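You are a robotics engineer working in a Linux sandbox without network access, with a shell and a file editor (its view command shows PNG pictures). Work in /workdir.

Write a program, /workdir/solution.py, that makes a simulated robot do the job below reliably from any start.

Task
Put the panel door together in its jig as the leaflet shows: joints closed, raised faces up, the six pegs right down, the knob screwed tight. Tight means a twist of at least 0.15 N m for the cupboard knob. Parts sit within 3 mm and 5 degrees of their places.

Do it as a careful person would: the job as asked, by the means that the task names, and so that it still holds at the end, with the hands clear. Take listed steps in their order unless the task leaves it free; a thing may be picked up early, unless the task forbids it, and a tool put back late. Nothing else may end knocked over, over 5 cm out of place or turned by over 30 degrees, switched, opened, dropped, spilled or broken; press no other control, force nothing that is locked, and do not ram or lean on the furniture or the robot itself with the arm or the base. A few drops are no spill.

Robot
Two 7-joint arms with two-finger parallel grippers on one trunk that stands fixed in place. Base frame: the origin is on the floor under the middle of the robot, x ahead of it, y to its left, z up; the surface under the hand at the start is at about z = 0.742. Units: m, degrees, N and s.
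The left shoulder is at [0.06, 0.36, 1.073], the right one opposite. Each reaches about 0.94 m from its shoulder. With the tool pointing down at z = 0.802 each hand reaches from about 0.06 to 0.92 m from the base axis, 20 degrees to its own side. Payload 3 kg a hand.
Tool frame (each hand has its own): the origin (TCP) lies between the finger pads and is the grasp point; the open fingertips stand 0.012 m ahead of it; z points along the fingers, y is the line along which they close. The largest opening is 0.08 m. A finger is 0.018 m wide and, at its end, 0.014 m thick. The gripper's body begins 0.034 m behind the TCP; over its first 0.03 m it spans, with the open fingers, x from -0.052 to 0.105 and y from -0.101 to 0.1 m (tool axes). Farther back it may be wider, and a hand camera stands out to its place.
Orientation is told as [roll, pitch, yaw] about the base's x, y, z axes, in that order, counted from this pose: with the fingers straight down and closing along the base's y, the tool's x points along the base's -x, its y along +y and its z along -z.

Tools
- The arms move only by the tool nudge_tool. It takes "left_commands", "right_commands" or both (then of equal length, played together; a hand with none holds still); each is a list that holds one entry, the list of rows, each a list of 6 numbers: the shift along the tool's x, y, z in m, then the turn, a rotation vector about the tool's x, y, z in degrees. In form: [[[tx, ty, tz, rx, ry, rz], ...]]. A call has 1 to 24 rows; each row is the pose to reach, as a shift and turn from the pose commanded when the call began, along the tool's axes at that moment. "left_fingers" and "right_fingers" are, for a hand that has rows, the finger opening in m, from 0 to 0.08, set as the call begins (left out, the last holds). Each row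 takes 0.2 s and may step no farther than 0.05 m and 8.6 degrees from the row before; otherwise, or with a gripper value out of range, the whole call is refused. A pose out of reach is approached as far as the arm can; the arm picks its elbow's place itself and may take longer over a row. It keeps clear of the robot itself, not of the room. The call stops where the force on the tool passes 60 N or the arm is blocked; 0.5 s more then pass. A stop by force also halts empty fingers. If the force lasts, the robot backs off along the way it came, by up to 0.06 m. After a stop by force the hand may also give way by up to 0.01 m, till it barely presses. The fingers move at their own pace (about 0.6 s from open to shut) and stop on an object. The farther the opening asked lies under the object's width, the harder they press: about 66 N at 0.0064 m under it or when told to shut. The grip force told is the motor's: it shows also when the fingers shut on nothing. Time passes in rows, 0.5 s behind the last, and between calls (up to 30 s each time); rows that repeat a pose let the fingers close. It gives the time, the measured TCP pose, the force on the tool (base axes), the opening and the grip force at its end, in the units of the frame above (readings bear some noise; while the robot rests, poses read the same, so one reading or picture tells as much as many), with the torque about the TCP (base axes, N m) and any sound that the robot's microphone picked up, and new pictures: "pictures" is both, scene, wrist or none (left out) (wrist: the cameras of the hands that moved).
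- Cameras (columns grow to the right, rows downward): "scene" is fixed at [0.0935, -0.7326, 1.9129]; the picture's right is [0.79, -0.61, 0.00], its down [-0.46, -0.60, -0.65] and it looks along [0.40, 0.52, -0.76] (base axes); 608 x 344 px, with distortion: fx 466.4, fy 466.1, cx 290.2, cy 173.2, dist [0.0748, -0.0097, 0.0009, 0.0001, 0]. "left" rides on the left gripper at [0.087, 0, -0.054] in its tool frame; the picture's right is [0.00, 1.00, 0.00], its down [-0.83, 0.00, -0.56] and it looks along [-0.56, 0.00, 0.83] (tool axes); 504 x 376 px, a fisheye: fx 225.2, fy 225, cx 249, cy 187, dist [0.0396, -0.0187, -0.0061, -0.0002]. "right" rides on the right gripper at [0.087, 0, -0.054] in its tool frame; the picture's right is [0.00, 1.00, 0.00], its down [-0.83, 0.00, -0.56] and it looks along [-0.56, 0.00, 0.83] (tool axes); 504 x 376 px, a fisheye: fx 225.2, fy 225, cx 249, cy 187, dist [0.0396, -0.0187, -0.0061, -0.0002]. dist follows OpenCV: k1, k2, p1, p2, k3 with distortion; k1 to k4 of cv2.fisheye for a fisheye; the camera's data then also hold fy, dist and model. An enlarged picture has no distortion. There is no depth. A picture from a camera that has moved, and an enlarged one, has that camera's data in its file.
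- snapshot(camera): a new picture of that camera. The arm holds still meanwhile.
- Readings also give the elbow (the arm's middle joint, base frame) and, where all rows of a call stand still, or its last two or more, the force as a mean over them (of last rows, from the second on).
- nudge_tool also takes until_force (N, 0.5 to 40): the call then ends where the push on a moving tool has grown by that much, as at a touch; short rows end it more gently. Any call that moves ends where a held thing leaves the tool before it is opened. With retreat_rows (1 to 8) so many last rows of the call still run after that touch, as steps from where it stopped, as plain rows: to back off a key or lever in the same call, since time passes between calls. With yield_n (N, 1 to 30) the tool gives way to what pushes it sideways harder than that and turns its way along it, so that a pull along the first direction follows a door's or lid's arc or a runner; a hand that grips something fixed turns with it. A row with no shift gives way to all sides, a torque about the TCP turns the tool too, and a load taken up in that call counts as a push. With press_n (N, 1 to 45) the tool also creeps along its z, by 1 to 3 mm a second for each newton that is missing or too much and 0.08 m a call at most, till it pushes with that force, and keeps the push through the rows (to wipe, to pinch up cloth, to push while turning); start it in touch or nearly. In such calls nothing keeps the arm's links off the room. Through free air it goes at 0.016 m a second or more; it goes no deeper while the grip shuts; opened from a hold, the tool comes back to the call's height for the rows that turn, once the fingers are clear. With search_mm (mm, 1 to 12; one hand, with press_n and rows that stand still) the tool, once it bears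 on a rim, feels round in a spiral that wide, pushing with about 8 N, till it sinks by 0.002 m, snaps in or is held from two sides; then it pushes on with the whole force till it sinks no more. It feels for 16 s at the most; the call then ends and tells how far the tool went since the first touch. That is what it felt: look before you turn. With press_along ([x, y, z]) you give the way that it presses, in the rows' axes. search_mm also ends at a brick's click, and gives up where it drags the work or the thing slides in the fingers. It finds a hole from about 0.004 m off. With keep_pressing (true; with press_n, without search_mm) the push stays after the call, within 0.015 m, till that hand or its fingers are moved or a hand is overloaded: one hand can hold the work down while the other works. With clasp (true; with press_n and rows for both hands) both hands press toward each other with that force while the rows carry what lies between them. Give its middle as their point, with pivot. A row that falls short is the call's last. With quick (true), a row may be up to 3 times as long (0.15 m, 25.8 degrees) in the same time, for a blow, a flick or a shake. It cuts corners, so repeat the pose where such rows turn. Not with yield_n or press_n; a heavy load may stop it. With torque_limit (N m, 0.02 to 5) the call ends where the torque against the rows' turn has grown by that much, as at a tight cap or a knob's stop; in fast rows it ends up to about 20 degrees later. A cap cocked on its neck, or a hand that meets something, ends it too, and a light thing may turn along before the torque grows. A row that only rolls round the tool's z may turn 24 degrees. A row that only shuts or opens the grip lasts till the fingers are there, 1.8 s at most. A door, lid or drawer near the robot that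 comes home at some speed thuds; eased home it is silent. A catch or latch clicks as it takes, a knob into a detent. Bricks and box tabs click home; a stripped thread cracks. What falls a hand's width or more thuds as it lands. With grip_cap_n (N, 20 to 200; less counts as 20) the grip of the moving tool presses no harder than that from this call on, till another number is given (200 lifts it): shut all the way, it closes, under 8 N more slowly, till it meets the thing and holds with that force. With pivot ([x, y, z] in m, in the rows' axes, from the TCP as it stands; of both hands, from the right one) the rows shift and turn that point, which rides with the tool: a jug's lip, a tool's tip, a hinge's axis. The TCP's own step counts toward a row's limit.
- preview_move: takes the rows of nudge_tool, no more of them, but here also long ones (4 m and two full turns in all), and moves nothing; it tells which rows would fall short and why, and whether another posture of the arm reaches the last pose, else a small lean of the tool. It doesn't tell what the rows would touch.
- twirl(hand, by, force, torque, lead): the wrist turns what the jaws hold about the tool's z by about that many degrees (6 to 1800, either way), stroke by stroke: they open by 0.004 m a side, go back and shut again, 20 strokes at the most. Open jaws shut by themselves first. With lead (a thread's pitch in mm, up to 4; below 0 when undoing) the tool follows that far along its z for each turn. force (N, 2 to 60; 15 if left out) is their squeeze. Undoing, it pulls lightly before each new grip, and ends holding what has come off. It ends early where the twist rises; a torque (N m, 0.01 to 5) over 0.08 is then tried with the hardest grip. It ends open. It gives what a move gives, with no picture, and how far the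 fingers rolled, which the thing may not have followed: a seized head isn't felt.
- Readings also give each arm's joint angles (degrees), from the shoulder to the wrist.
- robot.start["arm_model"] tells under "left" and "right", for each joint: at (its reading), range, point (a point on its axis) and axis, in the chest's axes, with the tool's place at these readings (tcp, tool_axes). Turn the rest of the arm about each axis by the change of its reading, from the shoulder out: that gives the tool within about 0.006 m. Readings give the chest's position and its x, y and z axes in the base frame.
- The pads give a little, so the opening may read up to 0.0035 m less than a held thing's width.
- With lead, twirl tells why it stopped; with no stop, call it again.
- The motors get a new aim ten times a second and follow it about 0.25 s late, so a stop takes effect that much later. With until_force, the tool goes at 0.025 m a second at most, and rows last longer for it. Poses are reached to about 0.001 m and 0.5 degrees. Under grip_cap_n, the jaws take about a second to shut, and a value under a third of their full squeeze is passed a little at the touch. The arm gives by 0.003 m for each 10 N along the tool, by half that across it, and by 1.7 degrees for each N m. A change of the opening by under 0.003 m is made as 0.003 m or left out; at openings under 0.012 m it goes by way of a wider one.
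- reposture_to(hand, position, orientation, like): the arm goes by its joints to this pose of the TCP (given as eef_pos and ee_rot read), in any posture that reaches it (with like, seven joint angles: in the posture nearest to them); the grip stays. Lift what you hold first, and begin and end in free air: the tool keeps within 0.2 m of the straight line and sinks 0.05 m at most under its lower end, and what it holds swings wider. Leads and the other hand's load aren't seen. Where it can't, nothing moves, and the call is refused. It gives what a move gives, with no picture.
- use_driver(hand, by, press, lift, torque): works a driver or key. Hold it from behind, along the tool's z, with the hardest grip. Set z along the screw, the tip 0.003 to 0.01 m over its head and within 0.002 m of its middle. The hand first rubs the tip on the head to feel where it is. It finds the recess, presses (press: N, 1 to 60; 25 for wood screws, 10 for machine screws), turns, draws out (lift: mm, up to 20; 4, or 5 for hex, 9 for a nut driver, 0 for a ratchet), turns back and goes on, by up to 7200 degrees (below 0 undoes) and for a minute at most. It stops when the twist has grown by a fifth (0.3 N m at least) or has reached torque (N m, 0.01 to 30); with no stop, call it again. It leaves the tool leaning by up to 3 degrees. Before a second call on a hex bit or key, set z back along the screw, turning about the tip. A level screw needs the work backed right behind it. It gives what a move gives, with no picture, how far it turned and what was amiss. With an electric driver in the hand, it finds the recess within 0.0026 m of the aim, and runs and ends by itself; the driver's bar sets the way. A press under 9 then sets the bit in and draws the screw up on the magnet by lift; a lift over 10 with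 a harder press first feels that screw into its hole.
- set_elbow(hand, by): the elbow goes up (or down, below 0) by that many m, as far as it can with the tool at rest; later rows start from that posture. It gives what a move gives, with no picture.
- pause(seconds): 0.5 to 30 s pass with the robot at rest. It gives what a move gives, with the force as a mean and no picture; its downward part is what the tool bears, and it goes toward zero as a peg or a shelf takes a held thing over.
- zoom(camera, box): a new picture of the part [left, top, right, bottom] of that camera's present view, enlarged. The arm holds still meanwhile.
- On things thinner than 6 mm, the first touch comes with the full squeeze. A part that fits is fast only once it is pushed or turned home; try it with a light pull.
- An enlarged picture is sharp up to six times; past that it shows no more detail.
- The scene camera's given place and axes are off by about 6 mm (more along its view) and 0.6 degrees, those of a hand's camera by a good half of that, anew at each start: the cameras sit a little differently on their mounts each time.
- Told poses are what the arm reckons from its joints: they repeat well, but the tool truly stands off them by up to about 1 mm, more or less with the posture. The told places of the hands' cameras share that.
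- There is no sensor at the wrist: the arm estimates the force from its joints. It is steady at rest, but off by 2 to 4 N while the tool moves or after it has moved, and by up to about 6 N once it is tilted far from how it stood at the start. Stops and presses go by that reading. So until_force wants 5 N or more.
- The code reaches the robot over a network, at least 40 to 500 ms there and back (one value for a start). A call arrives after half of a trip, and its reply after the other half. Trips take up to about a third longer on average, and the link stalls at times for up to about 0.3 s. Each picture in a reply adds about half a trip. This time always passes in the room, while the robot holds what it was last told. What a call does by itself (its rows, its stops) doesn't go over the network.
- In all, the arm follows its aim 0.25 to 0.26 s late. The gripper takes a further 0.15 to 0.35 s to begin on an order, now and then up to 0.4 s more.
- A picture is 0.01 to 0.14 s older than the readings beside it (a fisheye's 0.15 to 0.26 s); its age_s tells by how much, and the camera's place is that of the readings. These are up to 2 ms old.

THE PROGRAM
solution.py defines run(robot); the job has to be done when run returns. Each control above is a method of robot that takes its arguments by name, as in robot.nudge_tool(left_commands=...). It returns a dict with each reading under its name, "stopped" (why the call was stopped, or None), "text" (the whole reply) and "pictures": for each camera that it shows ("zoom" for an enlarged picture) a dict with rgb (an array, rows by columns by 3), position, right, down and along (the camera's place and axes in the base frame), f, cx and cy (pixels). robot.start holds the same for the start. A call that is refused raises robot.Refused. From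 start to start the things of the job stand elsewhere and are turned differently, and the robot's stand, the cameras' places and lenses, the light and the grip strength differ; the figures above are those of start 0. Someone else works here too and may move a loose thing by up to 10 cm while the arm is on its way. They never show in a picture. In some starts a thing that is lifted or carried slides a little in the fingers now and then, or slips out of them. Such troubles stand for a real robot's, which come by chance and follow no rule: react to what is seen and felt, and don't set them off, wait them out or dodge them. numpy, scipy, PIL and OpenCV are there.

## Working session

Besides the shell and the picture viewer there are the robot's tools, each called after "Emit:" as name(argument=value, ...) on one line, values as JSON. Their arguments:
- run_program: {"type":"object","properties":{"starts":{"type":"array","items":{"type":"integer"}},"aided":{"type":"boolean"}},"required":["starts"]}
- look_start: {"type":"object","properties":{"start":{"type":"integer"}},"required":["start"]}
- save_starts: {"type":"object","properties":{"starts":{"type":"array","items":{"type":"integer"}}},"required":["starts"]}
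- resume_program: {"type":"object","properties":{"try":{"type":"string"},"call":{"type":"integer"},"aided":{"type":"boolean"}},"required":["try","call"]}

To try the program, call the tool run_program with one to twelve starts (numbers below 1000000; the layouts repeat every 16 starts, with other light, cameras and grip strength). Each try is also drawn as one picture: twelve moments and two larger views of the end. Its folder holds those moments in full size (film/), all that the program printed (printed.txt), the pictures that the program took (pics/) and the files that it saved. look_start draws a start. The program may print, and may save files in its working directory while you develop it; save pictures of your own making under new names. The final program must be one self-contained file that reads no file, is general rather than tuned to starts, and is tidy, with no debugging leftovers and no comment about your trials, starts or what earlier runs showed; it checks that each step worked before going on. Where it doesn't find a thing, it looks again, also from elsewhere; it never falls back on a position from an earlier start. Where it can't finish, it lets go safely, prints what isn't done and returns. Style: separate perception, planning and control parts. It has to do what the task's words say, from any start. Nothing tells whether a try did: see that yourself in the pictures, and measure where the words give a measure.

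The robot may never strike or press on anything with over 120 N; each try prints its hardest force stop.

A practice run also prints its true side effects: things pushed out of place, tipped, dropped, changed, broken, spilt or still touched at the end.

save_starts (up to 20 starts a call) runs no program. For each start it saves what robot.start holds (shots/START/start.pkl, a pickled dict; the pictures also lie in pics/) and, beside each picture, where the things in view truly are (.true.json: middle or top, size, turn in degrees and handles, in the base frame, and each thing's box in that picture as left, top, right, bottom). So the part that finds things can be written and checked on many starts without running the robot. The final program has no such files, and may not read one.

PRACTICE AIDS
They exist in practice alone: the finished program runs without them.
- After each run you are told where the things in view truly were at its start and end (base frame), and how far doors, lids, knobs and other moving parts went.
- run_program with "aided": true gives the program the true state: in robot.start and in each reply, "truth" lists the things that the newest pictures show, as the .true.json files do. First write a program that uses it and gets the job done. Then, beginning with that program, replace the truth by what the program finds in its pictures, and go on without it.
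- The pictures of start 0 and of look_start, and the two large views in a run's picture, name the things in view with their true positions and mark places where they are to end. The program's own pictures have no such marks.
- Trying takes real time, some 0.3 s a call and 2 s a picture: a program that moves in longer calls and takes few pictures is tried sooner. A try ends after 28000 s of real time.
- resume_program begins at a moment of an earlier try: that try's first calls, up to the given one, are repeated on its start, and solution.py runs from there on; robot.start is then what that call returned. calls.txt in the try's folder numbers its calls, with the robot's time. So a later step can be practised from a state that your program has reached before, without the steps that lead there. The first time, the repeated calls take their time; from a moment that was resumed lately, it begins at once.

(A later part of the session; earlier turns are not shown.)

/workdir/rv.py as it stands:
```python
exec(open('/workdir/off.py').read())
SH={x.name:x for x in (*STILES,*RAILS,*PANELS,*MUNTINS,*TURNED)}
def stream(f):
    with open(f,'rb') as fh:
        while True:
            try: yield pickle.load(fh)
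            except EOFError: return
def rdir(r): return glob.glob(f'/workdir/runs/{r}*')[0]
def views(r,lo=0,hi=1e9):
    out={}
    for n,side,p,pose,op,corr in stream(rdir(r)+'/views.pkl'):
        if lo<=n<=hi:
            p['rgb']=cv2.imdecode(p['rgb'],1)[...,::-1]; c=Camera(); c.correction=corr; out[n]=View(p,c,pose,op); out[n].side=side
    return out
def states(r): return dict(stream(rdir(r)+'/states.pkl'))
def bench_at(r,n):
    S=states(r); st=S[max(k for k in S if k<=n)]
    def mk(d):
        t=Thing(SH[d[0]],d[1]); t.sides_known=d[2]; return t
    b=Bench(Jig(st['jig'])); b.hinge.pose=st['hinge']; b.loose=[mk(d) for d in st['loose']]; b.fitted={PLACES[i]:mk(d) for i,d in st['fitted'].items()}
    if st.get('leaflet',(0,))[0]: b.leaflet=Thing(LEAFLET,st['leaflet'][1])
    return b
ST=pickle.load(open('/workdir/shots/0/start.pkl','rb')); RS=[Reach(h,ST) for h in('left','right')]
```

```bash
cd /workdir && cat src/e_plan.py
```

```text
# ======================================================================================
# Planning
# ======================================================================================

HOVER = 0.10
RUN_UP = 4 * MM
SPARES = (7 * MM, 3.5 * MM)
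ORBIT = ((-70, 32, 0), (0, 48, 18), (0, 8, -17), (70, 32, 0), (140, 32, 0))
BUILD_AREA = Shape("build area", [(-234, 0, -182, 182, 0, 50)])

Grasp = namedtuple("Grasp", "pose width cost")
Transfer = namedtuple("Transfer", "thing reach grasp opening goal")
Push = namedtuple("Push", "thing reach start opening direction length")
Press = namedtuple("Press", "thing reach start shift")


def first_of(plans):
    return next(filter(None, plans), None)


def cheapest(options):
    """The plan with the least cost among pairs of (cost, plan); None if there are none."""
    return min(options, key=lambda option: option[0], default=(0, None))[1]


class Solid:
    """The boxes of some things in the base frame."""

    def __init__(self, things):
        self.centres = np.concatenate([apply(t.pose, t.shape.boxes.mean(2)) for t in things])
        self.halves = np.concatenate([np.diff(t.shape.boxes) / 2 * t.pose[:3, :3].T for t in things])

    def gap(self, other):
        return self.gaps(other).min()

    def gaps(self, other):
        """For each box, the gap to the other solid along the best separating axis; below 0 where they overlap."""
        a, b = np.broadcast_arrays(self.halves[:, None], other.halves[None])
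        crossed = np.cross(unit(a)[:, :, :, None], unit(b)[:, :, None]).reshape(*a.shape[:2], 9, 3)
        halves = np.concatenate([a, b], 2)
        axes = unit(np.concatenate([halves, crossed + 1e-6], 2))
        apart = np.abs(axes @ (self.centres[:, None] - other.centres[None])[..., None])[..., 0]
        return (apart - np.abs(axes @ halves.swapaxes(2, 3)).sum(3)).max(2).min(1)


class Room:
    """Tells where the hand fits between the things on the bench, apart from those that it works on.

    The fingertips may come close to the floor, which is all that lies lower than these.
    """

    def __init__(self, bench, *without):
        self.solid = Solid([bench.jig.board, bench.jig.table, *bench.scene(*without)])
        tops = self.solid.centres[:, 2] + np.abs(self.solid.halves[..., 2]).sum(1)
        self.floor = tops < max([bench.jig.level] + [thing.middle[2] for thing in without[:1]]) + MM
        self.headroom = bench.jig.level + 0.14

    def fits(self, tool, opening, margin):
        fingers, body = Solid([Thing(fingers_shape(opening), tool)]), Solid([Thing(HAND_BODY, tool)])
        return ((self.solid.gaps(fingers) > np.where(self.floor, 0.5 * MM, margin)).all()
                and self.solid.gap(body) > margin + 2 * MM)

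    def admits(self, tool, opening, margin):
        """Whether the hand can come down to this pose from above."""
        return all(self.fits(backed_off(tool, distance * MM), opening, margin) for distance in (0, 25, 60))


def backed_off(tool, distance):
    """The tool moved up, as steeply as it can be while staying astride what it has between its fingers."""
    return shifted(tool, square_to(UP, tool[:3, 1]) * distance)


def pointing_down(yaw, lean=0.0):
    """A tool orientation; lean swings the fingertips away from the camera's side."""
    return yawed(yaw) @ turn([0, -lean * DEG, 0]) @ POINTING_DOWN


def fingertip_drop(rotation):
    """How far the lowest corner of a fingertip lies under the TCP."""
    return FINGER_HALF_WIDTH * abs(rotation[2, 0]) - FINGERTIP * rotation[2, 2]


class Reach:
    """Which tool poses one arm takes with ease, with its elbow up."""

    def __init__(self, side, start):
        model = start["arm_model"][side]
        points = np.array(model["point"])
        self.side = side
        self.sign = 1 if side == "left" else -1
        self.shoulder = points[0] + start["chest position"]
        self.upper_arm, self.forearm = np.linalg.norm(points[[3, 4]] - points[[0, 3]], axis=1)
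        hand = model["tcp"] - points[5]
        self.hand_length = abs(hand @ model["axis"][6])
        self.wrist_offset = np.sqrt(hand @ hand - self.hand_length ** 2)
        self.roll_middle = np.mean(model["range"][6]) * -np.sign(hand @ model["axis"][6])

    def bearing(self, point):
        return heading(point - self.shoulder)

    def posture(self, tool):
        """Stretch of the arm (1 is straight), bend of the wrist, and its roll from mid-range."""
        axis = tool[:3, 2]
        flange = tool[:3, 3] - self.hand_length * axis - self.shoulder
        outward = square_to(flange, axis)
        wrist = flange - self.wrist_offset * outward
        span = np.linalg.norm(wrist)
        cosine = (self.forearm ** 2 + span ** 2 - self.upper_arm ** 2) / (2 * self.forearm * span)
        bend = angle_between(wrist / span, axis) - np.arccos(min(cosine, 1)) / DEG
        roll = heading(-outward @ tool[:3, :2])
        return span / (self.upper_arm + self.forearm), bend, wrapped(roll - self.roll_middle)

    def strain(self, tool):
        """0 for an easy pose, more near the arm's limits, and infinite beyond them."""
        stretch, bend, roll = self.posture(tool)
        strains = [ramp(stretch, 0.92, 0.985), ramp(stretch, 0.42, 0.32), ramp(bend, 15, -10), ramp(abs(roll), 110, 156)]
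        return 2 * sum(np.square(strains)) if max(strains) < 1 else np.inf

    def between(self, start, goal):
        """Poses on the straight way to the goal, turning the way round that the wrist can."""
        swings = [swing(-UP, pose[:3, 2]) for pose in (start, goal)]
        yaws = [heading(turn(-tilt) @ -pose[:3, 0]) for tilt, pose in zip(swings, (start, goal))]
        expected = np.diff([self.posture(pose)[2] + self.bearing(pose[:3, 3]) for pose in (start, goal)])[0]
        yaw = expected + wrapped(yaws[1] - yaws[0] - expected)
        shift, tilt = goal[:3, 3] - start[:3, 3], swings[1] - swings[0]
        count = int(max(np.linalg.norm(shift) / 0.04, (abs(yaw) + np.linalg.norm(tilt) / DEG) / 7.5)) + 1
        return [frame(start[:3, 3] + part * shift, turn(swings[0] + part * tilt) @ pointing_down(yaws[0] + part * yaw))
                for part in np.arange(1, count + 1) / count]


def plan_route(reach, start, goal, room, opening, load=None):
    """Up, across and down again, no higher than needed; load is a thing posed in the tool frame."""
    lowest = min(max(start[2, 3], goal[2, 3]), room.headroom if room else np.inf)
    for rise in np.array([0, 15, 30, 50, 80, 130, 200]) * MM:
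        height = lowest + rise
        first, last = (shifted(pose, UP * max(height - pose[2, 3], 0)) for pose in (start, goal))
        across = reach.between(first, last)
        halfway = [shifted(b, (a - b)[:3, 3] / 2) for a, b in zip([first] + across, across)]
        poses = across + halfway
        if room is None or all(room.fits(pose, opening, 8 * MM) for pose in poses) and not (
                load and room.solid.gap(Solid([Thing(load.shape, pose @ load.pose) for pose in poses])) < 10 * MM):
            break
    up = reach.between(start, first) + [first] if height > start[2, 3] + 3 * MM else []
    down = [last] + reach.between(last, goal) if height > goal[2, 3] + 3 * MM else [goal]
    return up + across + down


def grasp_at(point, closing, down, lean, width, cost):
    sideways = np.cross(closing, down)
    return Grasp(frame(point, turn(-closing * lean * DEG) @ np.array([sideways, closing, down]).T), width, cost)


def flat_grasps(shape):
    """Grasps across the width of a part that lies on a face, in the part's frame."""
    clearances = (3, 6) if shape in PANELS else (5, 7.5)
    room = min(np.diff(shape.boxes[0])[:, 0] @ shape.along / 2 - 14 * MM, 45 * MM)
    options = itertools.product((1, -1), (0, 10, -10, 20, -20, -30, -40), np.linspace(-room, room, 7), clearances)
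    for flip, lean, offset, clearance in options:
        point = shape.along * offset + UP * (clearance * MM + fingertip_drop(pointing_down(0, lean)))
        cost = abs(lean) / 20 + abs(offset) / (30 * MM) + clearance / 3
        yield grasp_at(point, flip * shape.across, -UP, lean, shape.size @ shape.across, cost)


def edgewise_grasps(thing):
    """Grasps across the thickness of a flat part that stands on a long edge."""
    shape = thing.shape
    down = shape.across * -np.sign(thing.pose[2, :3] @ shape.across)
    for flip, lean, offset in itertools.product((1, -1), (0, 15, -15), (0, 20, -20)):
        point = shape.middle - down * (shape.size @ shape.across / 2 + 2 * MM) + shape.along * offset * MM
        yield grasp_at(point, flip * UP, down, lean, shape.boxes[0, 2, 1], (abs(lean) + abs(offset)) / 20)


def upright_grasps(shape, leans=(0, 10, -10, 20, -20, -30, -40)):
    """Grasps from above, with the thing's upper edge well within the pads, where it cannot jam at their rear edge."""
    height = 37 * MM if shape is PEG else 21 * MM
    for yaw, lean in itertools.product(range(0, 360, 15), leans):
        yield grasp_at(UP * height, yawed(yaw)[:, 1], -UP, lean, shape.size[0], abs(lean) / 20)


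def toppled_grasps(thing):
    """Grasps of a peg or knob on its side; those that are well aslant can also stand it up."""
    shape, up = thing.shape, thing.pose[2, :3]
    across = unit(np.cross(up, UP))
    heights = (33, 27, 20, 13) if shape is PEG else (20,)
    grasps = [grasp_at(UP * height * MM, flip * across, -UP, lean, shape.size[0], abs(lean) / 40 + (heights[0] - height) / 6)
              for height in heights for flip in (1, -1) for lean in range(-100, 101, 5 if height > 20 or shape is KNOB else 10)]
    if shape is PEG:
        grasps += [grasp_at(shape.middle + across * offset * MM, flip * UP, -up, 0, shape.height, 5 + abs(offset) / 5)
                   for flip in (1, -1) for offset in (0, 3, -3, 6, -6)]
    for grasp in grasps:
        tool = thing.pose @ grasp.pose
        for clearance in (1, 3.5, 6) if grasp.width == PEG.height else (1,) if tool[2, 2] < -0.5 else ():
            too_low = fingertip_drop(tool[:3, :3]) + clearance * MM - (tool[2, 3] - thing.cloud[:, 2].min())
            yield Grasp(grasp.pose @ frame([0, 0, min(too_low / tool[2, 2], 0)]), grasp.width, grasp.cost + clearance)


def grasps_of(thing):
    if thing.shape in TURNED:
        return list(toppled_grasps(thing) if thing.toppled else upright_grasps(thing.shape))
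    return list(edgewise_grasps(thing) if thing.toppled else flat_grasps(thing.shape))


def alike(shape, pose):
    """The poses, turned about the vertical, in which the shape looks the same as in this one."""
    step = 360 if pose[2, 2] < 0.99 else 30 if shape in TURNED else 180 if shape.reversible else 360
    return [pose @ frame(rotation=yawed(yaw)) for yaw in range(0, 360, step)]


def holds(bench, reaches, thing, grasps, room, spare):
    """The ways to take the thing with this much to spare beside it: (cost, reach, grasp)."""
    for reach, grasp in itertools.product(reaches, grasps_of(thing) if grasps is None else grasps):
        tool = thing.pose @ grasp.pose
        cost = grasp.cost + reach.strain(tool) + np.linalg.norm(tool[:3, 3] - reach.shoulder) + 0.1 * reaches.index(reach)
        cost += sum(2 * np.exp(-np.square((tool - hold) * [3, 3, 3, 60]).sum()) for hold in bench.failed_holds)
        if cost < np.inf and room.admits(tool, grasp.width + 2 * spare, 0.5 * spare):
            yield cost, reach, grasp


def hemmed_in(bench, reaches, thing, *without):
    return not any(holds(bench, reaches, thing, None, Room(bench, thing, *without), SPARES[-1]))


def plan_transfer(bench, reaches, thing, goals, grasps=None, without=()):
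    """The easiest way for one hand to take the thing and set it in one of the goal poses, or None."""
    room = Room(bench, thing, *without)
    goals = [pose for goal in goals for pose in alike(thing.shape, goal)]
    for spare in SPARES:
        options = []
        for (cost, reach, grasp), goal in itertools.product(holds(bench, reaches, thing, grasps, room, spare), goals):
            change = (goal - thing.pose) @ grasp.pose
            cost += 3 * np.linalg.norm(change[:3, 3]) + 0.2 * np.linalg.norm(change[:3, 0]) + 10 * goal[2, 3]
            options.append((cost, Transfer(thing, reach, grasp, grasp.width + 2 * spare, goal)))
        least, best = np.inf, None
        for cost, transfer in sorted(options, key=lambda option: option[0]):
            if cost < least:
                target = transfer.goal @ transfer.grasp.pose
                cost += transfer.reach.strain(target)
                if cost < least and room.admits(target, transfer.opening, 0.5 * spare):
                    least, best = cost, transfer
        if best:
            return best
    return None


def tipping(thing):
    """The pose, over a spot, from which a part that is held on edge falls on its lower face."""
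    shape = thing.shape
    width, thickness = shape.size @ shape.across, shape.boxes[0, 2, 1]
    lower = shape.across * -np.sign(thing.pose[2, :3] @ shape.across)
    return turned_about(frame(), lower * width / 2, np.cross(UP, lower) * (np.arctan2(width, thickness) - 6 * DEG))


def free_spots(bench, thing, near):
    """Lists of free poses outside the build area: the roomiest list first, and in each the nearest pose."""
    jig, shape = bench.jig, thing.shape
    others, build_area = Solid(bench.scene(thing)), Solid([Thing(BUILD_AREA, jig.pose)])
    foot = np.array(list(itertools.product(*shape.boxes[0]))) * (
        [3, 3, 0] if shape in TURNED else shape.along + 3 * shape.across if thing.toppled else [0.8, 0.8, 0])
    grid = [jig.at(x, y, yaw=yaw) for x in range(-256, 30, 22) for y in range(-418, 419, 22)
            for yaw in ((0,) if shape in TURNED else (0, 45, 90, 135))]
    grid = [pose for pose in grid if jig.board.distance(apply(pose, foot)).max() < MM]
    grid.sort(key=lambda pose: np.linalg.norm(pose[:3, 3] - near))
    solids = [Solid([Thing(shape, pose)]) for pose in grid]
    gaps = [solid.gap(others) if solid.gap(build_area) > 0 else 0.0 for solid in solids]
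    free = [[pose for pose, gap in zip(grid, gaps) if gap > elbow_room * MM] for elbow_room in (35, 20, 6)]
    return [poses[:12] + poses[12::1 + len(poses) // 20] for poses in free]


def free_holder_holes(bench):
    holes = [bench.jig.at(*hole) for hole in HOLDER_HOLES]
    return [hole for hole in holes if all(thing.distance(apply(hole, [PEG.middle]))[0] > 8 * MM for thing in bench.loose)]


def parking_poses(bench, thing, near):
    """Lists of poses in which the thing can be let go out of the way, the most desirable list first."""
    tiers = free_spots(bench, thing, near)
    turns = [frame(rotation=yawed(yaw)) for yaw in range(0, 360, 45 if thing.shape in TURNED else 180)]
    if thing.shape not in TURNED:
        ways = [shifted(tipping(thing), UP * rise * MM) for rise in (0, 6, 12, 18)] if thing.toppled else [frame()]
        return [[spot @ yaw @ way for spot in spots for yaw in turns] for way in ways for spots in tiers]
    as_it_lies = shifted(thing.pose, -np.array([*thing.middle[:2], thing.cloud[:, 2].min()]))
    kinds = [[frame()], [yaw @ as_it_lies for yaw in turns if thing.toppled]]
    lists = [[spot @ way for spot in spots for way in ways] for spots in tiers for ways in kinds]
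    return [free_holder_holes(bench)] * (thing.shape is PEG) + lists


def plan_parking(bench, reaches, thing):
    """How to set the thing aside, the right way up if that can be done; or None."""
    return first_of(plan_transfer(bench, reaches, thing, poses) for poses in parking_poses(bench, thing, thing.middle))


def plan_relay(bench, reaches, thing, goal, grasps):
    """How to bring the thing to a spot from where it can be taken to its goal; or None."""
    half_way = (thing.middle + bench.jig.at(-250, 0)[:3, 3]) / 2
    for pose in sum(parking_poses(bench, thing, half_way), [])[:400]:
        transfer = plan_transfer(bench, reaches, thing, [pose])
        if transfer and plan_transfer(bench, reaches, Thing(thing.shape, pose), [goal], grasps, [thing]):
            return transfer
    return None


def plan_clearing(bench, reaches, thing):
    """How to set aside the nearest neighbour of a thing that is hemmed in; or None."""
    gaps = {other: Solid([other]).gap(Solid([thing])) for other in bench.loose if other is not thing}
    return first_of(plan_parking(bench, reaches, other) for other in sorted(gaps, key=gaps.get) if gaps[other] < 30 * MM)


def ways_out(bench, reaches, thing):
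    """Directions and lengths, the shortest first, that bring a hemmed-in thing to where the fingers get round it."""
    others = Solid(bench.scene(thing))
    least_gap = min(others.gap(Solid([thing])), 3 * MM) - MM
    yaw = heading(thing.pose[:3, 2 if thing.toppled else 0])
    for length, way in itertools.product(np.array([25, 50, 75, 100]) * MM, (0, 90, 180, 270, 45, 135, 225, 315)):
        direction = yawed(yaw + way)[:, 0]
        path = [Thing(thing.shape, shifted(thing.pose, direction * part)) for part in np.linspace(0, length, 5)]
        end = path[-1]
        if (bench.jig.ground(end.middle + 20 * MM * direction) == bench.jig.ground(thing.middle)
                and others.gap(Solid(path)) > least_gap and not hemmed_in(bench, reaches, end, thing)):
            yield direction, length


def plan_shove(bench, reaches, thing):
    """How to push a hemmed-in thing clear; or None."""
    return first_of(plan_push(bench, reaches, thing, *way, 0.0) for way in ways_out(bench, reaches, thing))


def plan_drag(bench, reaches, thing, tool):
    """How to draw a hemmed-in thing clear with the fingertips pressed on its top; or None."""
    if thing.shape in TURNED and not thing.toppled:
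        return None
    column = thing.middle + UP * np.arange(40)[:, None] * MM
    top = column[thing.distance(column) < 0.5 * MM][-1]
    return first_of(plan_press(bench, reaches, thing, top, tool, direction * length)
                    for direction, length in ways_out(bench, reaches, thing))


def pusher_opening(shape):
    """How far apart the fingertips are set to push this part."""
    return 0.0 if shape in RAILS else min(shape.size[1] - 54 * MM, WIDEST_OPENING)


def corridor(jig, place):
    """The space that a part and the fingers sweep as it is set down and brought home."""
    if place.shape in TURNED:
        return Solid([Thing(Shape("corridor", [(-22, 22, -22, 22, 20, 50)]), jig.at(place.x, place.y))])
    half_x, half_y = place.shape.size[:2] / 2 / MM
    fingers = pusher_opening(place.shape) / 2 / MM + 28
    boxes = [(place.start - half_x, place.x + half_x, place.y - half_y, place.y + half_y, 0, 50),
             (place.start - half_x - 24, place.start, place.y - fingers, place.y + fingers, 0, 50)]
    if place.shape in RAILS:
        boxes.append((place.start - 30, place.start + 30, place.y - half_y - 24, place.y + half_y + 24, 0, 50))
    return Solid([Thing(Shape("corridor", boxes), jig.pose)])


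def things_in_the_way(bench, place, thing):
    """The loose things that lie on the thing, or where it has to pass."""
    others, solid = [other for other in bench.loose if other is not thing], Solid([thing])
    on_top = [other for other in others if other.middle[2] > thing.middle[2] + 4 * MM and solid.gap(Solid([other])) < MM]
    return on_top + [other for other in others if corridor(bench.jig, place).gap(Solid([other])) < 4 * MM]


def plan_push(bench, reaches, thing, direction, length, opening):
    """How to push the thing this far with the fingertips; or None. A fitted part takes the whole door along."""
    room, solid, options = Room(bench, thing), Solid([thing]), []
    way_past_others, height = (0.0, 8 * MM) if thing in bench.fitted.values() else (length, 5 * MM)
    behind = thing.middle + direction * (((thing.cloud - thing.middle) @ direction).min() - 40 * MM)
    for reach, flip, lean in itertools.product(reaches, (1, -1), (0, 8, 16, 24, -12, -24)):
        rotation = pointing_down(heading(direction * flip), lean * flip)
        start = frame([*behind[:2], thing.cloud[:, 2].min() + height + fingertip_drop(rotation)], rotation)
        for _ in range(4):
            start = shifted(start, direction * solid.gap(Solid([Thing(fingers_shape(opening), start)])))
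        stroke = [shifted(start, direction * distance) for distance in np.linspace(-RUN_UP, way_past_others, 6)]
        cost = max(map(reach.strain, stroke)) + max(lean / 20, -lean / 5) + 0.5 * reaches.index(reach)
        if cost < np.inf and all(room.admits(pose, opening, 1.5 * MM) for pose in stroke):
            options.append((cost, Push(thing, reach, start, opening, direction, length)))
    return cheapest(options)


def plan_press(bench, reaches, thing, point, tool, shift=0 * UP):
    """How to set the shut fingertips on this point of the thing, turning the tool little, and shift them; or None."""
    room, options = Room(bench, thing), []
    for reach, yaw, lean in itertools.product(reaches, range(-180, 180, 30), (0, 15, -15, -30, -40)):
        rotation = pointing_down(heading(tool[:3, 1]) - 90 + yaw, lean)
        start = frame(point - rotation @ [np.sign(lean) * FINGER_HALF_WIDTH, 0, FINGERTIP], rotation)
        stroke = [start, shifted(start, shift)]
        cost = max(map(reach.strain, stroke)) + abs(lean) / 15 + abs(yaw) / 300 + 2 * reaches.index(reach)
        if cost < np.inf and all(room.admits(pose, 0.0, 3 * MM) for pose in stroke):
            options.append((cost, Press(thing, reach, start, shift)))
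    return cheapest(options)


def viewpoint(lens, point, distance, yaw, slant, lean):
    """The tool pose that has its camera look at the point, slant degrees off the vertical."""
    rotation = pointing_down(yaw, lean)
    return frame(point - distance * pointing_down(yaw, slant)[:, 2] - rotation @ lens, rotation)


def plan_orbit(reach, lens, room, point):
    """Poses that see the point from all round, each as near to its slant as the arm manages."""
    for yaw, slant, lean in ORBIT:
        for more in (0, 8, -8, 16, -16):
            pose = viewpoint(lens, point, 0.2, reach.bearing(point) - reach.sign * yaw, slant + more, lean + more)
            if reach.strain(pose) < 3 and room.fits(pose, WIDEST_OPENING, 20 * MM):
                yield pose
                break


def plan_look(reach, lens, room, point, distance, slant, yaws):
    """A pose from which the arm sees the point, as nearly at this slant as it can; or None."""
    for more, yaw in itertools.product(range(0, 45, 8), yaws):
        pose = viewpoint(lens, point, distance, yaw, slant + more, min(slant + more - 22, 20))
        if slant + more < 56 and reach.strain(pose) < 1.5 and (room is None or room.fits(pose, WIDEST_OPENING, 20 * MM)):
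            return pose
    return None
```

```bash
cd /workdir && cat src/f_control.py && grep -n "PEG\b\|KNOB =" src/a_model.py
```

```text
# ======================================================================================
# Control
# ======================================================================================

TOUCH = 9.0
RESTING_YAW = 10

Hold = namedtuple("Hold", "tool width opening")


class Setback(Exception):
    """A step did not go as planned; it is worth looking again and having another go."""

    def __init__(self, message, doubtful=None):
        super().__init__(message)
        self.doubtful = doubtful


class Unfinished(Exception):
    """The job cannot be carried on."""


class Arm:
    """One arm with its gripper and its camera."""

    def __init__(self, robot, side):
        self.robot, self.side = robot, side
        self.reading = robot.start
        self.reach = Reach(side, robot.start)
        self.camera = Camera()
        self.lens = apply(inverse(self.pose), robot.start["pictures"][side]["position"])
        self.aside = frame(self.reach.shoulder + [0.36, 0.26 * self.reach.sign, -0.02], pointing_down(RESTING_YAW * self.reach.sign))
        self.aim = self.pose
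        self.load = None
        self.hold = None
        self.cramped = False

    def read(self, name):
        return np.array(self.reading[f"{self.side}_{name}"])

    @property
    def pose(self):
        return frame(self.read("eef_pos"), Rotation.from_euler("xyz", self.read("ee_rot") * DEG).as_matrix() @ POINTING_DOWN)

    @property
    def opening(self):
        return float(self.read("gripper_width"))

    @property
    def joints(self):
        return self.read("joint angles")

    @property
    def held(self):
        return Thing(self.load.shape, self.pose @ self.load.pose)

    @property
    def downward(self):
        """Straight down, in the tool's axes."""
        return (-self.aim[2, :3]).tolist()

    def above(self, goal):
        return (self.pose - goal)[2, 3]

    def short_of(self, goal):
        return np.linalg.norm((goal - self.pose)[:3, 3])

    def askew_to(self, goal):
        return np.linalg.norm(turn_vector(self.pose[:3, :3].T @ goal[:3, :3])) / DEG

    def ask(self, control, **options):
        try:
            return control(**options)
        except self.robot.Refused as refusal:
            raise Setback(f"the {self.side} arm refused: {refusal}") from refusal

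    def nudge(self, poses, opening=None, **options):
        """One call through these poses; tells whether it was stopped."""
        steps = [inverse(self.aim) @ pose for pose in poses]
        options[f"{self.side}_commands"] = [[np.r_[step[:3, 3], turn_vector(step[:3, :3]) / DEG].tolist() for step in steps]]
        if opening is not None:
            options[f"{self.side}_fingers"] = float(np.clip(opening, 0, WIDEST_OPENING))
        self.reading = self.ask(self.robot.nudge_tool, **options)
        stopped = bool(self.reading["stopped"])
        self.reckon_aim(None if stopped or "press_n" in options else poses[-1])
        if self.load and (self.opening < self.hold.width - 3 * MM or "left the tool" in self.reading["text"]):
            name, self.load = self.load.shape.name, None
            raise Setback(f"the {name} slipped out of the fingers")
        return stopped

    def use(self, control, **options):
        """Calls one of the robot's other controls for this hand and lets the arm settle; tells why it stopped."""
        stopped = self.ask(control, hand=self.side, **options)["stopped"]
        self.reading = self.ask(self.robot.pause, seconds=0.5)
        self.reckon_aim(None)
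        return stopped or ""

    def reckon_aim(self, asked):
        """Rows count from the pose last commanded, round which the readings scatter."""
        if asked is None or self.short_of(asked) > 5 * MM or self.askew_to(asked) > 1.5:
            self.aim = self.pose
        else:
            shift = 0.25 * (self.pose - asked)[:3, 3]
            twist = 0.25 * turn_vector(self.pose[:3, :3] @ asked[:3, :3].T)
            self.aim = shifted(turned_about(asked, asked[:3, 3], twist), shift)

    def follow(self, poses, opening=None):
        """Moves through free air."""
        for first in range(0, len(poses), 23):
            rows = poses[max(first - 1, 0):first + 23]
            if self.nudge(rows, opening) or self.short_of(rows[-1]) > 9 * MM or self.askew_to(rows[-1]) > 4:
                self.cramped = not self.reading["stopped"]
                raise Setback(f"the {self.side} arm did not get where it should: {self.reading['stopped'] or 'out of reach'}")

    def glide(self, goal, opening=None):
        self.follow(self.reach.between(self.aim, goal), opening)

    def feel(self, goal, force=TOUCH):
        """Creeps toward the goal; tells whether it met that force or was held back on the way."""
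        return self.nudge(self.reach.between(self.aim, goal), until_force=force) or self.short_of(goal) > 3 * MM

    def step(self, offset):
        self.nudge(self.reach.between(self.aim, shifted(self.aim, offset)))

    def set_fingers(self, opening):
        """A stop by force also halts the fingers, so they get a second go."""
        if self.nudge([self.aim] * 2, opening):
            self.nudge([self.aim] * 2, opening)

    def raise_elbow(self):
        """Rows let the elbow wander to one side, till the shoulder's joints are at their ends."""
        if abs(np.sin(self.joints[1:3] * DEG).prod()) > 0.24:
            self.use(self.robot.set_elbow, by=0.3)

    def unwind(self):
        """Goes aside by the joints, into the plain posture; the hand has to be well up in free air."""
        sign, bearing = self.reach.sign, self.reach.bearing(self.aside[:3, 3])
        like = [-sign * bearing, 0, 0, 130, 0, 50, RESTING_YAW - sign * bearing]
        self.use(self.robot.reposture_to, position=self.aside[:3, 3].tolist(), orientation=[0, 0, sign * RESTING_YAW],
                 like=[float(angle) for angle in like])

    def screw(self, pitch, torque):
        """Gives what is between the fingers a clockwise turn, and takes the opened hand back the way it came.

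        Tells whether the twist rose to that torque.
        """
        start, wrist = self.aim, self.joints[6]
        tight = "torque asked" in self.use(self.robot.twirl, by=360, lead=pitch / MM, torque=torque)
        rolled = (self.joints[6] - wrist) * self.reach.sign
        rolled += wrapped(heading(self.aim[:3, 1]) - heading(start[:3, 1]) - rolled)
        angles = np.linspace(rolled, 0, int(abs(rolled) / 7) + 2)
        self.follow([turned_about(start, start[:3, 3], UP * angle * DEG) for angle in angles], self.opening + 6 * MM)
        self.raise_elbow()
        return tight

    def press_down(self, force):
        self.nudge([self.aim] * 6, press_n=force, press_along=self.downward)

    def drag(self, force, shift):
        """Presses down, and keeps that up while moving by the shift."""
        poses = [shifted(self.aim, shift * max(part, 0)) for part in np.linspace(-0.4, 1, 24)]
        self.nudge(poses, press_n=force, press_along=self.downward)

    def search_down(self, force, width):
        """Presses down and feels round for a hole."""
        self.nudge([self.aim] * 2, press_n=force, search_mm=width, press_along=self.downward)

    def look(self, point, radius):
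        """The whole picture of the hand's camera, and an enlarged one of the ball round the point."""
        wide = View(self.robot.snapshot(camera=self.side)["pictures"][self.side], self.camera, self.pose, self.opening)
        half = np.clip(wide.focal[0] * np.arctan(radius / np.linalg.norm(point - wide.eye)), 35, 150)
        centre = np.clip(wide.project(point), half + 1, wide.size - half - 1)
        picture = self.robot.zoom(camera=self.side, box=[int(edge) for edge in (*centre - half, *centre + half)])
        return [wide, View(picture["pictures"]["zoom"], self.camera, self.pose, self.opening)]


class Hands:
    """Both arms, one at work while the other waits at its side."""

    def __init__(self, robot):
        self.arms = [Arm(robot, side) for side in ("left", "right")]
        self.bench = None

    @property
    def arm(self):
        """The arm that moved last."""
        return self.arms[0]

    @property
    def reaches(self):
        return [arm.reach for arm in self.arms]

    @property
    def room(self):
        return self.bench and Room(self.bench)

    def travel(self, arm, goal, opening=None):
        route = plan_route(arm.reach, arm.aim, goal, self.room, max(arm.opening, opening or 0.0), arm.load)
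        arm.follow(route + [goal], opening)
        arm.raise_elbow()

    def withdraw(self):
        """Lifts the working hand off the work, and brings its arm into a good posture."""
        arm = self.arm
        arm.raise_elbow()
        arm.step(UP * 40 * MM)
        if arm.cramped and not arm.load:
            arm.cramped = False
            arm.step(UP * 0.1 + 0.1 * square_to(arm.reach.shoulder - arm.pose[:3, 3], UP))
            arm.unwind()

    def rest(self, arm):
        if arm.short_of(arm.aside) > 0.03:
            self.travel(arm, arm.aside)
            if abs(arm.joints[2]) > 50 or abs(arm.joints[4]) > 60:
                arm.unwind()

    def go(self, reach, goal, opening=None):
        """Brings the arm of this reach to the goal, and gives that arm."""
        self.arms.sort(key=lambda arm: arm.reach is not reach)
        self.rest(self.arms[1])
        self.travel(self.arm, goal, opening)
        return self.arm

    def look_at(self, point, distance, radius, slant=8, arms=None, yaws=None):
        """Views of the point by the first of the arms that can get one; none if neither can."""
        for arm in arms or self.arms:
            headings = yaws or [arm.reach.bearing(point) * share for share in (0.4, 1)]
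            pose = plan_look(arm.reach, arm.lens, self.room, point, distance, slant, headings)
            if pose is not None:
                return self.go(arm.reach, pose, WIDEST_OPENING).look(point, radius)
        return []

    def nearest_first(self, point):
        return sorted(self.arms, key=lambda arm: np.linalg.norm(point - arm.reach.shoulder))


278:PEG = RoundShape("peg", [(-5, 5, -5, 5, 0, 40)], [(3, 0), (4.8, 5), (4.8, 40)])
279:KNOB = RoundShape("knob", [(-14, 14, -9, 9, 0, 30), (-9, 9, -14, 14, 0, 30)],
286:TURNED = (PEG, KNOB)
372:    [Place(PEG, x, y) for x in (HOLE_DEPTH, -RAIL_LENGTH - HOLE_DEPTH) for y in RAIL_Y[::-1]],
```

```bash
cd /workdir && cat src/d_bench.py
```

```text
# ======================================================================================
# Perception: keeping track of the work
# ======================================================================================

HALF_TURN = frame(rotation=yawed(180))


def find_jig(views, level):
    """The jig, from the stile that lies in it with its slot toward the robot; None if unseen."""
    stiles = [stile for stile in find_plain_parts(views, level, [HINGE_STILE]) if stile.pose[0, 0] > 0.5]
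    for stile in sorted(stiles, key=lambda stile: -stile.middle[0]):
        rival = best_fit(KNOB_STILE, [stile.pose], views, [], LEVEL)
        if stile.score > rival.score:
            return Jig(stile.pose @ inverse(HINGE_POSE))
    return None


def calibrate(camera, target, views):
    """Finds how the camera sits from views all round a flat-lying part; tells how well that went."""
    results = []
    for offset in ((0, 0), (3, 3), (-3, 3), (3, -3), (-3, -3)):
        thing = Thing(target.shape, target.pose)
        camera.correction = np.array([*offset, 0, 0, 0, 0]) * MM
        fit([thing], views, [], 0.3 * FLAT, (10 * MM, 8 * MM, 6 * MM), [camera])
        fit([thing], views, [], FLAT, (4 * MM, 3 * MM, 2 * MM, MM, MM), [camera])
        scores = [support(thing, [view], []) or 0.0 for view in views]
        results.append(((np.mean(scores) + min(scores)) / 2, camera.correction))
    score, camera.correction = max(results, key=lambda result: result[0])
    return score


def groove_evidence(rail, views, scene):
    """Above 0 if the views show the rail's one groove where its pose has it, below 0 if opposite."""
    evidence = 0.0
    for view, side in itertools.product(views, (-1, 1)):
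        face = apply(rail.pose, np.array([[(x, 18 * side, z) for x in range(-50, 51, 5)]
                                          for z in (17, 16, 15, 12, 11, 10)]) * MM)
        facing = unit(view.eye - face[-1]) @ rail.pose[:3, 1] * side
        pixels = view.project(face)
        seen = (facing > 0.5) & (np.linalg.norm(pixels[0] - pixels[-1], axis=1) > 5)
        seen &= view.shows(face[-1], [other for other in scene if other is not rail]) & view.contains(pixels[0])
        if seen.sum() > 8:
            brightness = view.colours(pixels[:, seen]).mean((1, 2))
            evidence -= side * np.clip((0.93 - brightness[3:].mean() / brightness[:3].mean()) / 0.07, -1, 1)
    return evidence


class Bench:
    """What is known of the work: the jig, the loose parts and the parts that are in their places."""

    def __init__(self, jig):
        self.jig = jig
        self.hinge = Thing(HINGE_STILE, jig.pose @ HINGE_POSE)
        self.leaflet = Thing(LEAFLET_BOUNDS, jig.pose @ LEAFLET_POSE)
        self.loose = []
        self.fitted = {}
        self.failed_holds = []
        self.searched = []
        self.tries = Counter()

    def scene(self, *without):
        things = [*self.jig.fixtures, self.leaflet, self.hinge, *self.fitted.values(), *self.loose]
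        return [thing for thing in things if thing not in without]

    def open_places(self):
        """The places still to be filled in the leaflet's first unfinished step."""
        steps = ([place for place in step if place not in self.fitted] for step in LEAFLET_STEPS)
        return next(filter(None, steps), [])

    def missing(self):
        needed = Counter(place.shape for place in PLACES if place not in self.fitted)
        return list((needed - Counter(thing.shape for thing in self.loose)).elements())

    def refit_jig(self, views, freedom):
        """Measures the hinge stile and with it the jig; tells how well the views bear it out."""
        fit([self.hinge], best_views(views, self.hinge.middle, 12), [], freedom, np.array([10, 8, 5, 3, 2, 1]) * MM)
        self.jig = Jig(self.hinge.pose @ inverse(HINGE_POSE))
        return support(self.hinge, views, []) or 0.0

    def find_leaflet(self, views):
        poses = [self.jig.at(0, y) @ LEAFLET_POSE for y in sorted(range(-96, 97, 12), key=abs)]
        leaflet = best_fit(LEAFLET, poses, [view for view in views if view.fisheye], [], FLAT)
        if leaflet.score > 0.4:
            self.leaflet = leaflet

    def refine_cameras(self, cameras, views):
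        """Improves the calibration and the board's level with all parts that lie flat on the board."""
        level = self.jig.level
        things = [Thing(thing.shape, frame([*thing.pose[:2, 3], level], yawed(heading(thing.pose[:3, 0]))))
                  for thing in self.loose if thing.tilt < 3 and abs(thing.pose[2, 3] - level) < 6 * MM]
        things.append(self.hinge)
        fit(things, views, things, FLAT, np.array([7, 6, 5, 4, 3, 2, 1, 1]) * MM, cameras)

    def refit(self, thing, views, *held):
        """Measures a thing again where it is thought to be; tells whether it is there."""
        trial = Thing(thing.shape, thing.pose)
        scene = self.scene(thing) + list(held)
        fit([trial], views, scene, FLAT, (5 * MM, 3 * MM, 2 * MM, MM))
        thing.score = support(trial, views, scene) or 0.0
        if thing.score > LIKELY:
            thing.pose = trial.pose
        return thing.score > LIKELY

    def stile_of(self, place):
        return self.hinge if place.x > 0 else self.fitted[STILE_PLACE]

    def seat(self, place):
        """The place of a peg or knob, as it lies on its stile."""
        origin = HINGE_POSE[0, 3] / MM if place.x > 0 else STILE_PLACE.x
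        return self.stile_of(place).pose @ frame(np.array([place.x - origin, place.y, place.z]) * MM)

    def refit_height(self, thing, place, views):
        """Measures how high a peg or knob stands over its seat; None if it is not there."""
        starts = [shifted(self.seat(place), UP * height * MM) for height in (0, 4, 8)]
        seen = best_fit(thing.shape, starts, views, self.scene(thing), FREE * [0.01, 0.01, 1, 0, 0, 0])
        if seen.score < LIKELY:
            return None
        thing.pose = seen.pose
        return (seen.pose - self.seat(place))[2, 3]

    def follow_door(self, views):
        """Once it is pegged the door slides as a whole; tells whether both its stiles were made out."""
        stile = self.fitted[STILE_PLACE]
        starts = [stile.pose @ frame([x * MM, y * MM, 0]) for x in (0, -7, 7) for y in (0, -7, 7)]
        seen = best_fit(KNOB_STILE, starts, views, self.scene(stile), FLAT)
        if seen.score < LIKELY:
            return False
        door = Jig(seen.pose @ frame([-STILE_PLACE.x * MM, 0, 0]))
        self.hinge.pose = door.pose @ HINGE_POSE
        for place, thing in self.fitted.items():
            thing.pose = door.at(place.x, place.y, place.z, place.yaw)
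        return self.refit(stile, views) and self.refit(self.hinge, views)

    def follow_board(self, views):
        """The board may slide under a push, and takes all that lies on it along."""
        if self.refit(self.hinge, views):
            jig = Jig(self.hinge.pose @ inverse(HINGE_POSE))
            for thing in [*self.loose, *self.fitted.values()]:
                thing.pose = jig.pose @ inverse(self.jig.pose) @ thing.pose
            self.jig = jig

    def in_plain_view(self, thing, view):
        steep = unit(view.eye - thing.middle)[2] > 0.62
        upper = thing.cloud[thing.cloud[:, 2] > thing.middle[2]]
        return steep and view.shows(upper, self.scene(thing)).mean() > 0.7

    def false_alarms(self, thing):
        """How often the thing was missed and then found at the same spot, which means that it is hard to see."""
        return sum(np.linalg.norm(thing.middle - spot) < 5 * MM for spot in self.searched)

    def has_gone(self, thing, views, looked_at):
        if looked_at:
            self.refit(thing, views)
            return thing.score < LIKELY - 0.14 * self.false_alarms(thing)
        showing = [view for view in views if self.in_plain_view(thing, view)]
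        score = support(thing, showing, self.scene())
        if score is None or score > 0.3 or self.false_alarms(thing):
            return False
        self.refit(thing, showing)
        return thing.score < 0.3

    def check(self, views, target=None):
        """Measures the target anew. Forgets the loose things that the views should show and don't, and gives them."""
        gone = [thing for thing in self.loose if self.has_gone(thing, views, thing is target)]
        self.loose = [thing for thing in self.loose if thing not in gone]
        self.searched += [thing.middle for thing in gone]
        return gone

    def poses_half_way(self, place):
        """The poses in which a part may have been left on its way into this place."""
        if place.shape not in TURNED:
            return [self.jig.at(x, place.y, yaw=place.yaw) for x in range(place.x, place.start, -9)]
        upright = [shifted(self.seat(place), UP * height * MM) for height in (0, 6, 13)]
        return upright + [upright[-1] @ frame(rotation=yawed(yaw) @ turn([0, lean * DEG, 0]))
                          for yaw in range(0, 360, 30) for lean in (16, 33)]

    def find_half_way(self, views):
        """Looks for missing parts where they were being put in, since the door partly hides them there."""
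        for place in self.open_places():
            if self.tries[place] and place.shape in self.missing():
                freedom = FREE if place.shape in TURNED else FLAT
                thing = best_fit(place.shape, self.poses_half_way(place), views, self.scene(), freedom)
                if thing.score > SURE and not thing.toppled and thing.pose[2, 3] > self.jig.level - 3 * MM:
                    thing.sides_known = True
                    self.admit(thing)

    def find_missing(self, views):
        """Adds the missing parts that the views show to the loose ones, and gives them."""
        count = len(self.loose)
        self.find_half_way(views)
        self.loose += find_flat_parts(views, self.jig, [s for s in self.missing() if s not in TURNED], self.scene())
        turned = find_turned_parts(views, self.jig, [s for s in self.missing() if s in TURNED], self.scene())
        self.loose += [thing for thing in turned if thing.score > SURE]
        if PEG in self.missing() and all(place in self.fitted for place in PANEL_PLACES):
            self.admit(find_peg_on_panels(views, self.jig, self.scene()))
        for thing in turned:
            self.admit(thing)
        for thing in self.loose:
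            self.find_groove(thing, views)
        return self.loose[count:]

    def admit(self, thing):
        if thing and thing.shape in self.missing() and not overlaps(thing, self.loose):
            self.loose.append(thing)

    def find_groove(self, rail, views):
        if not rail.sides_known and rail.tilt < 45:
            evidence = groove_evidence(rail, views, self.scene())
            rail.sides_known = abs(evidence) > 0.7
            if evidence < 0:
                rail.pose = rail.pose @ HALF_TURN


def refit_in_hand(thing, tool, views, scene):
    """The held thing as it is seen. One camera cannot tell its distance, so it is taken to have slid downward."""
    freedom = np.kron(np.eye(2), yawed(heading(tool[:3, 1]) - 90)) * [0.1 * MM, 0.2 * MM, MM, DEG, 0, 0]
    seen = best_fit(thing.shape, [shifted(thing.pose, -UP * slide * MM) for slide in (0, 4, 8, -4)], views, scene, freedom)
    return seen if seen.score > SURE else thing
```

```bash
cd /workdir && python - <<'E'
import json,glob
for f in sorted(glob.glob('runs/041_start*/ev.txt')):
    for l in open(f):
        d=json.loads(l)
        if d['stop'] and d['depth']<5: print(d['stop'][:300])
E
cat runs/038_start156/printed.txt | cut -c1-200; wc -l runs/038_start156/calls.txt; ls runs/038_start156; cat runs/038_start7017/printed.txt | cut -c1-200; cat fv.py; cat wides.py
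```

```text
stopped in row 1 (left hand): the force on the tool passed its limit at 60 N (the readings are from after the stop); the commanded pose is now the measured one
stopped in row 1 (left hand): the force on the tool passed its limit at 60 N (the readings are from after the stop); the commanded pose is now the measured one
Setback: the long panel slipped out of the fingers.
Setback: the long panel cannot be got at.
Setback: the long panel cannot be got at.
Setback: the long panel cannot be got at.
Setback: the long panel cannot be got at.
Setback: the long panel cannot be got at.
Setback: the long panel cannot be got at.
Setback: the long panel cannot be got at.
Stopped because the long panel cannot be got at. Parts not fitted: 1 x long panel, 1 x knob stile, 6 x peg, 1 x knob
461 runs/038_start156/calls.txt
calls.txt
film
film.png
pics
printed.txt
solution.py
Setback: a peg does not go right down.
Setback: the peg was not where it had been.
Setback: a peg does not go right down.
Setback: the peg was not where it had been.
Setback: a peg does not go right down.
Setback: a peg does not go right down.
Setback: the peg cannot be got at.
Setback: the peg cannot be got at.
Setback: the peg was not where it had been.
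Setback: the peg cannot be got at.
Setback: the peg cannot be got at.
Setback: the peg cannot be got at.
Setback: the peg cannot be got at.
Setback: the peg cannot be got at.
Stopped because the peg cannot be got at. Parts not fitted: 1 x peg, 1 x knob
exec(open('/workdir/rv.py').read())
import json,os
def final_views(run,twin,lo,hi):
    """views of a final-build run, with the calibration of a logged run of the same start"""
    ref={}
    for n,side,p,pose,op,corr in stream(rdir(twin)+'/views.pkl'):
        if p.get('model')=='fisheye': ref[side]=(p,pose,corr)
    out={}
    def told(p):
        l,_,r=np.linalg.svd(np.array([p[k] for k in("right","down","along")],float).T); return frame(p['position'],l@r)
    for f in sorted(glob.glob(rdir(run)+'/pics/*.png')):
        n,kind=os.path.basename(f)[:-4].split('_'); n=int(n)
        if lo<=n<=hi and kind!='scene':
            p=json.load(open(f[:-4]+'.json')); p['rgb']=np.array(Image.open(f).convert('RGB'))
            if kind!='zoom':
                q,pose,corr=ref[kind]; tool=told(p)@inverse(told(q))@pose; c=Camera(); c.correction=corr
            out[n]=View(p,c,tool,0.08)
    return out
import glob,sys
from PIL import Image,ImageDraw
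d=glob.glob(f'runs/{sys.argv[1]}*')[0]; lo,hi,step=map(int,sys.argv[2:5])
fs=[f for f in sorted(glob.glob(d+'/pics/*zoom.png')) if lo<=int(f.split('/')[-1].split('_')[0])<=hi][::step]
S=200; C=8; W=Image.new('RGB',(C*S,S*((len(fs)+C-1)//C)))
for i,f in enumerate(fs):
    im=Image.open(f).convert('RGB').rotate(180).resize((S,S),Image.LANCZOS).point(lambda v:min(255,int(v*float(sys.argv[5])))); ImageDraw.Draw(im).text((4,4),f.split('/')[-1][:4],fill=(255,255,0))
    W.paste(im,(S*(i%C),S*(i//C)))
W.save('pics/ends.png'); print(len(fs))
```

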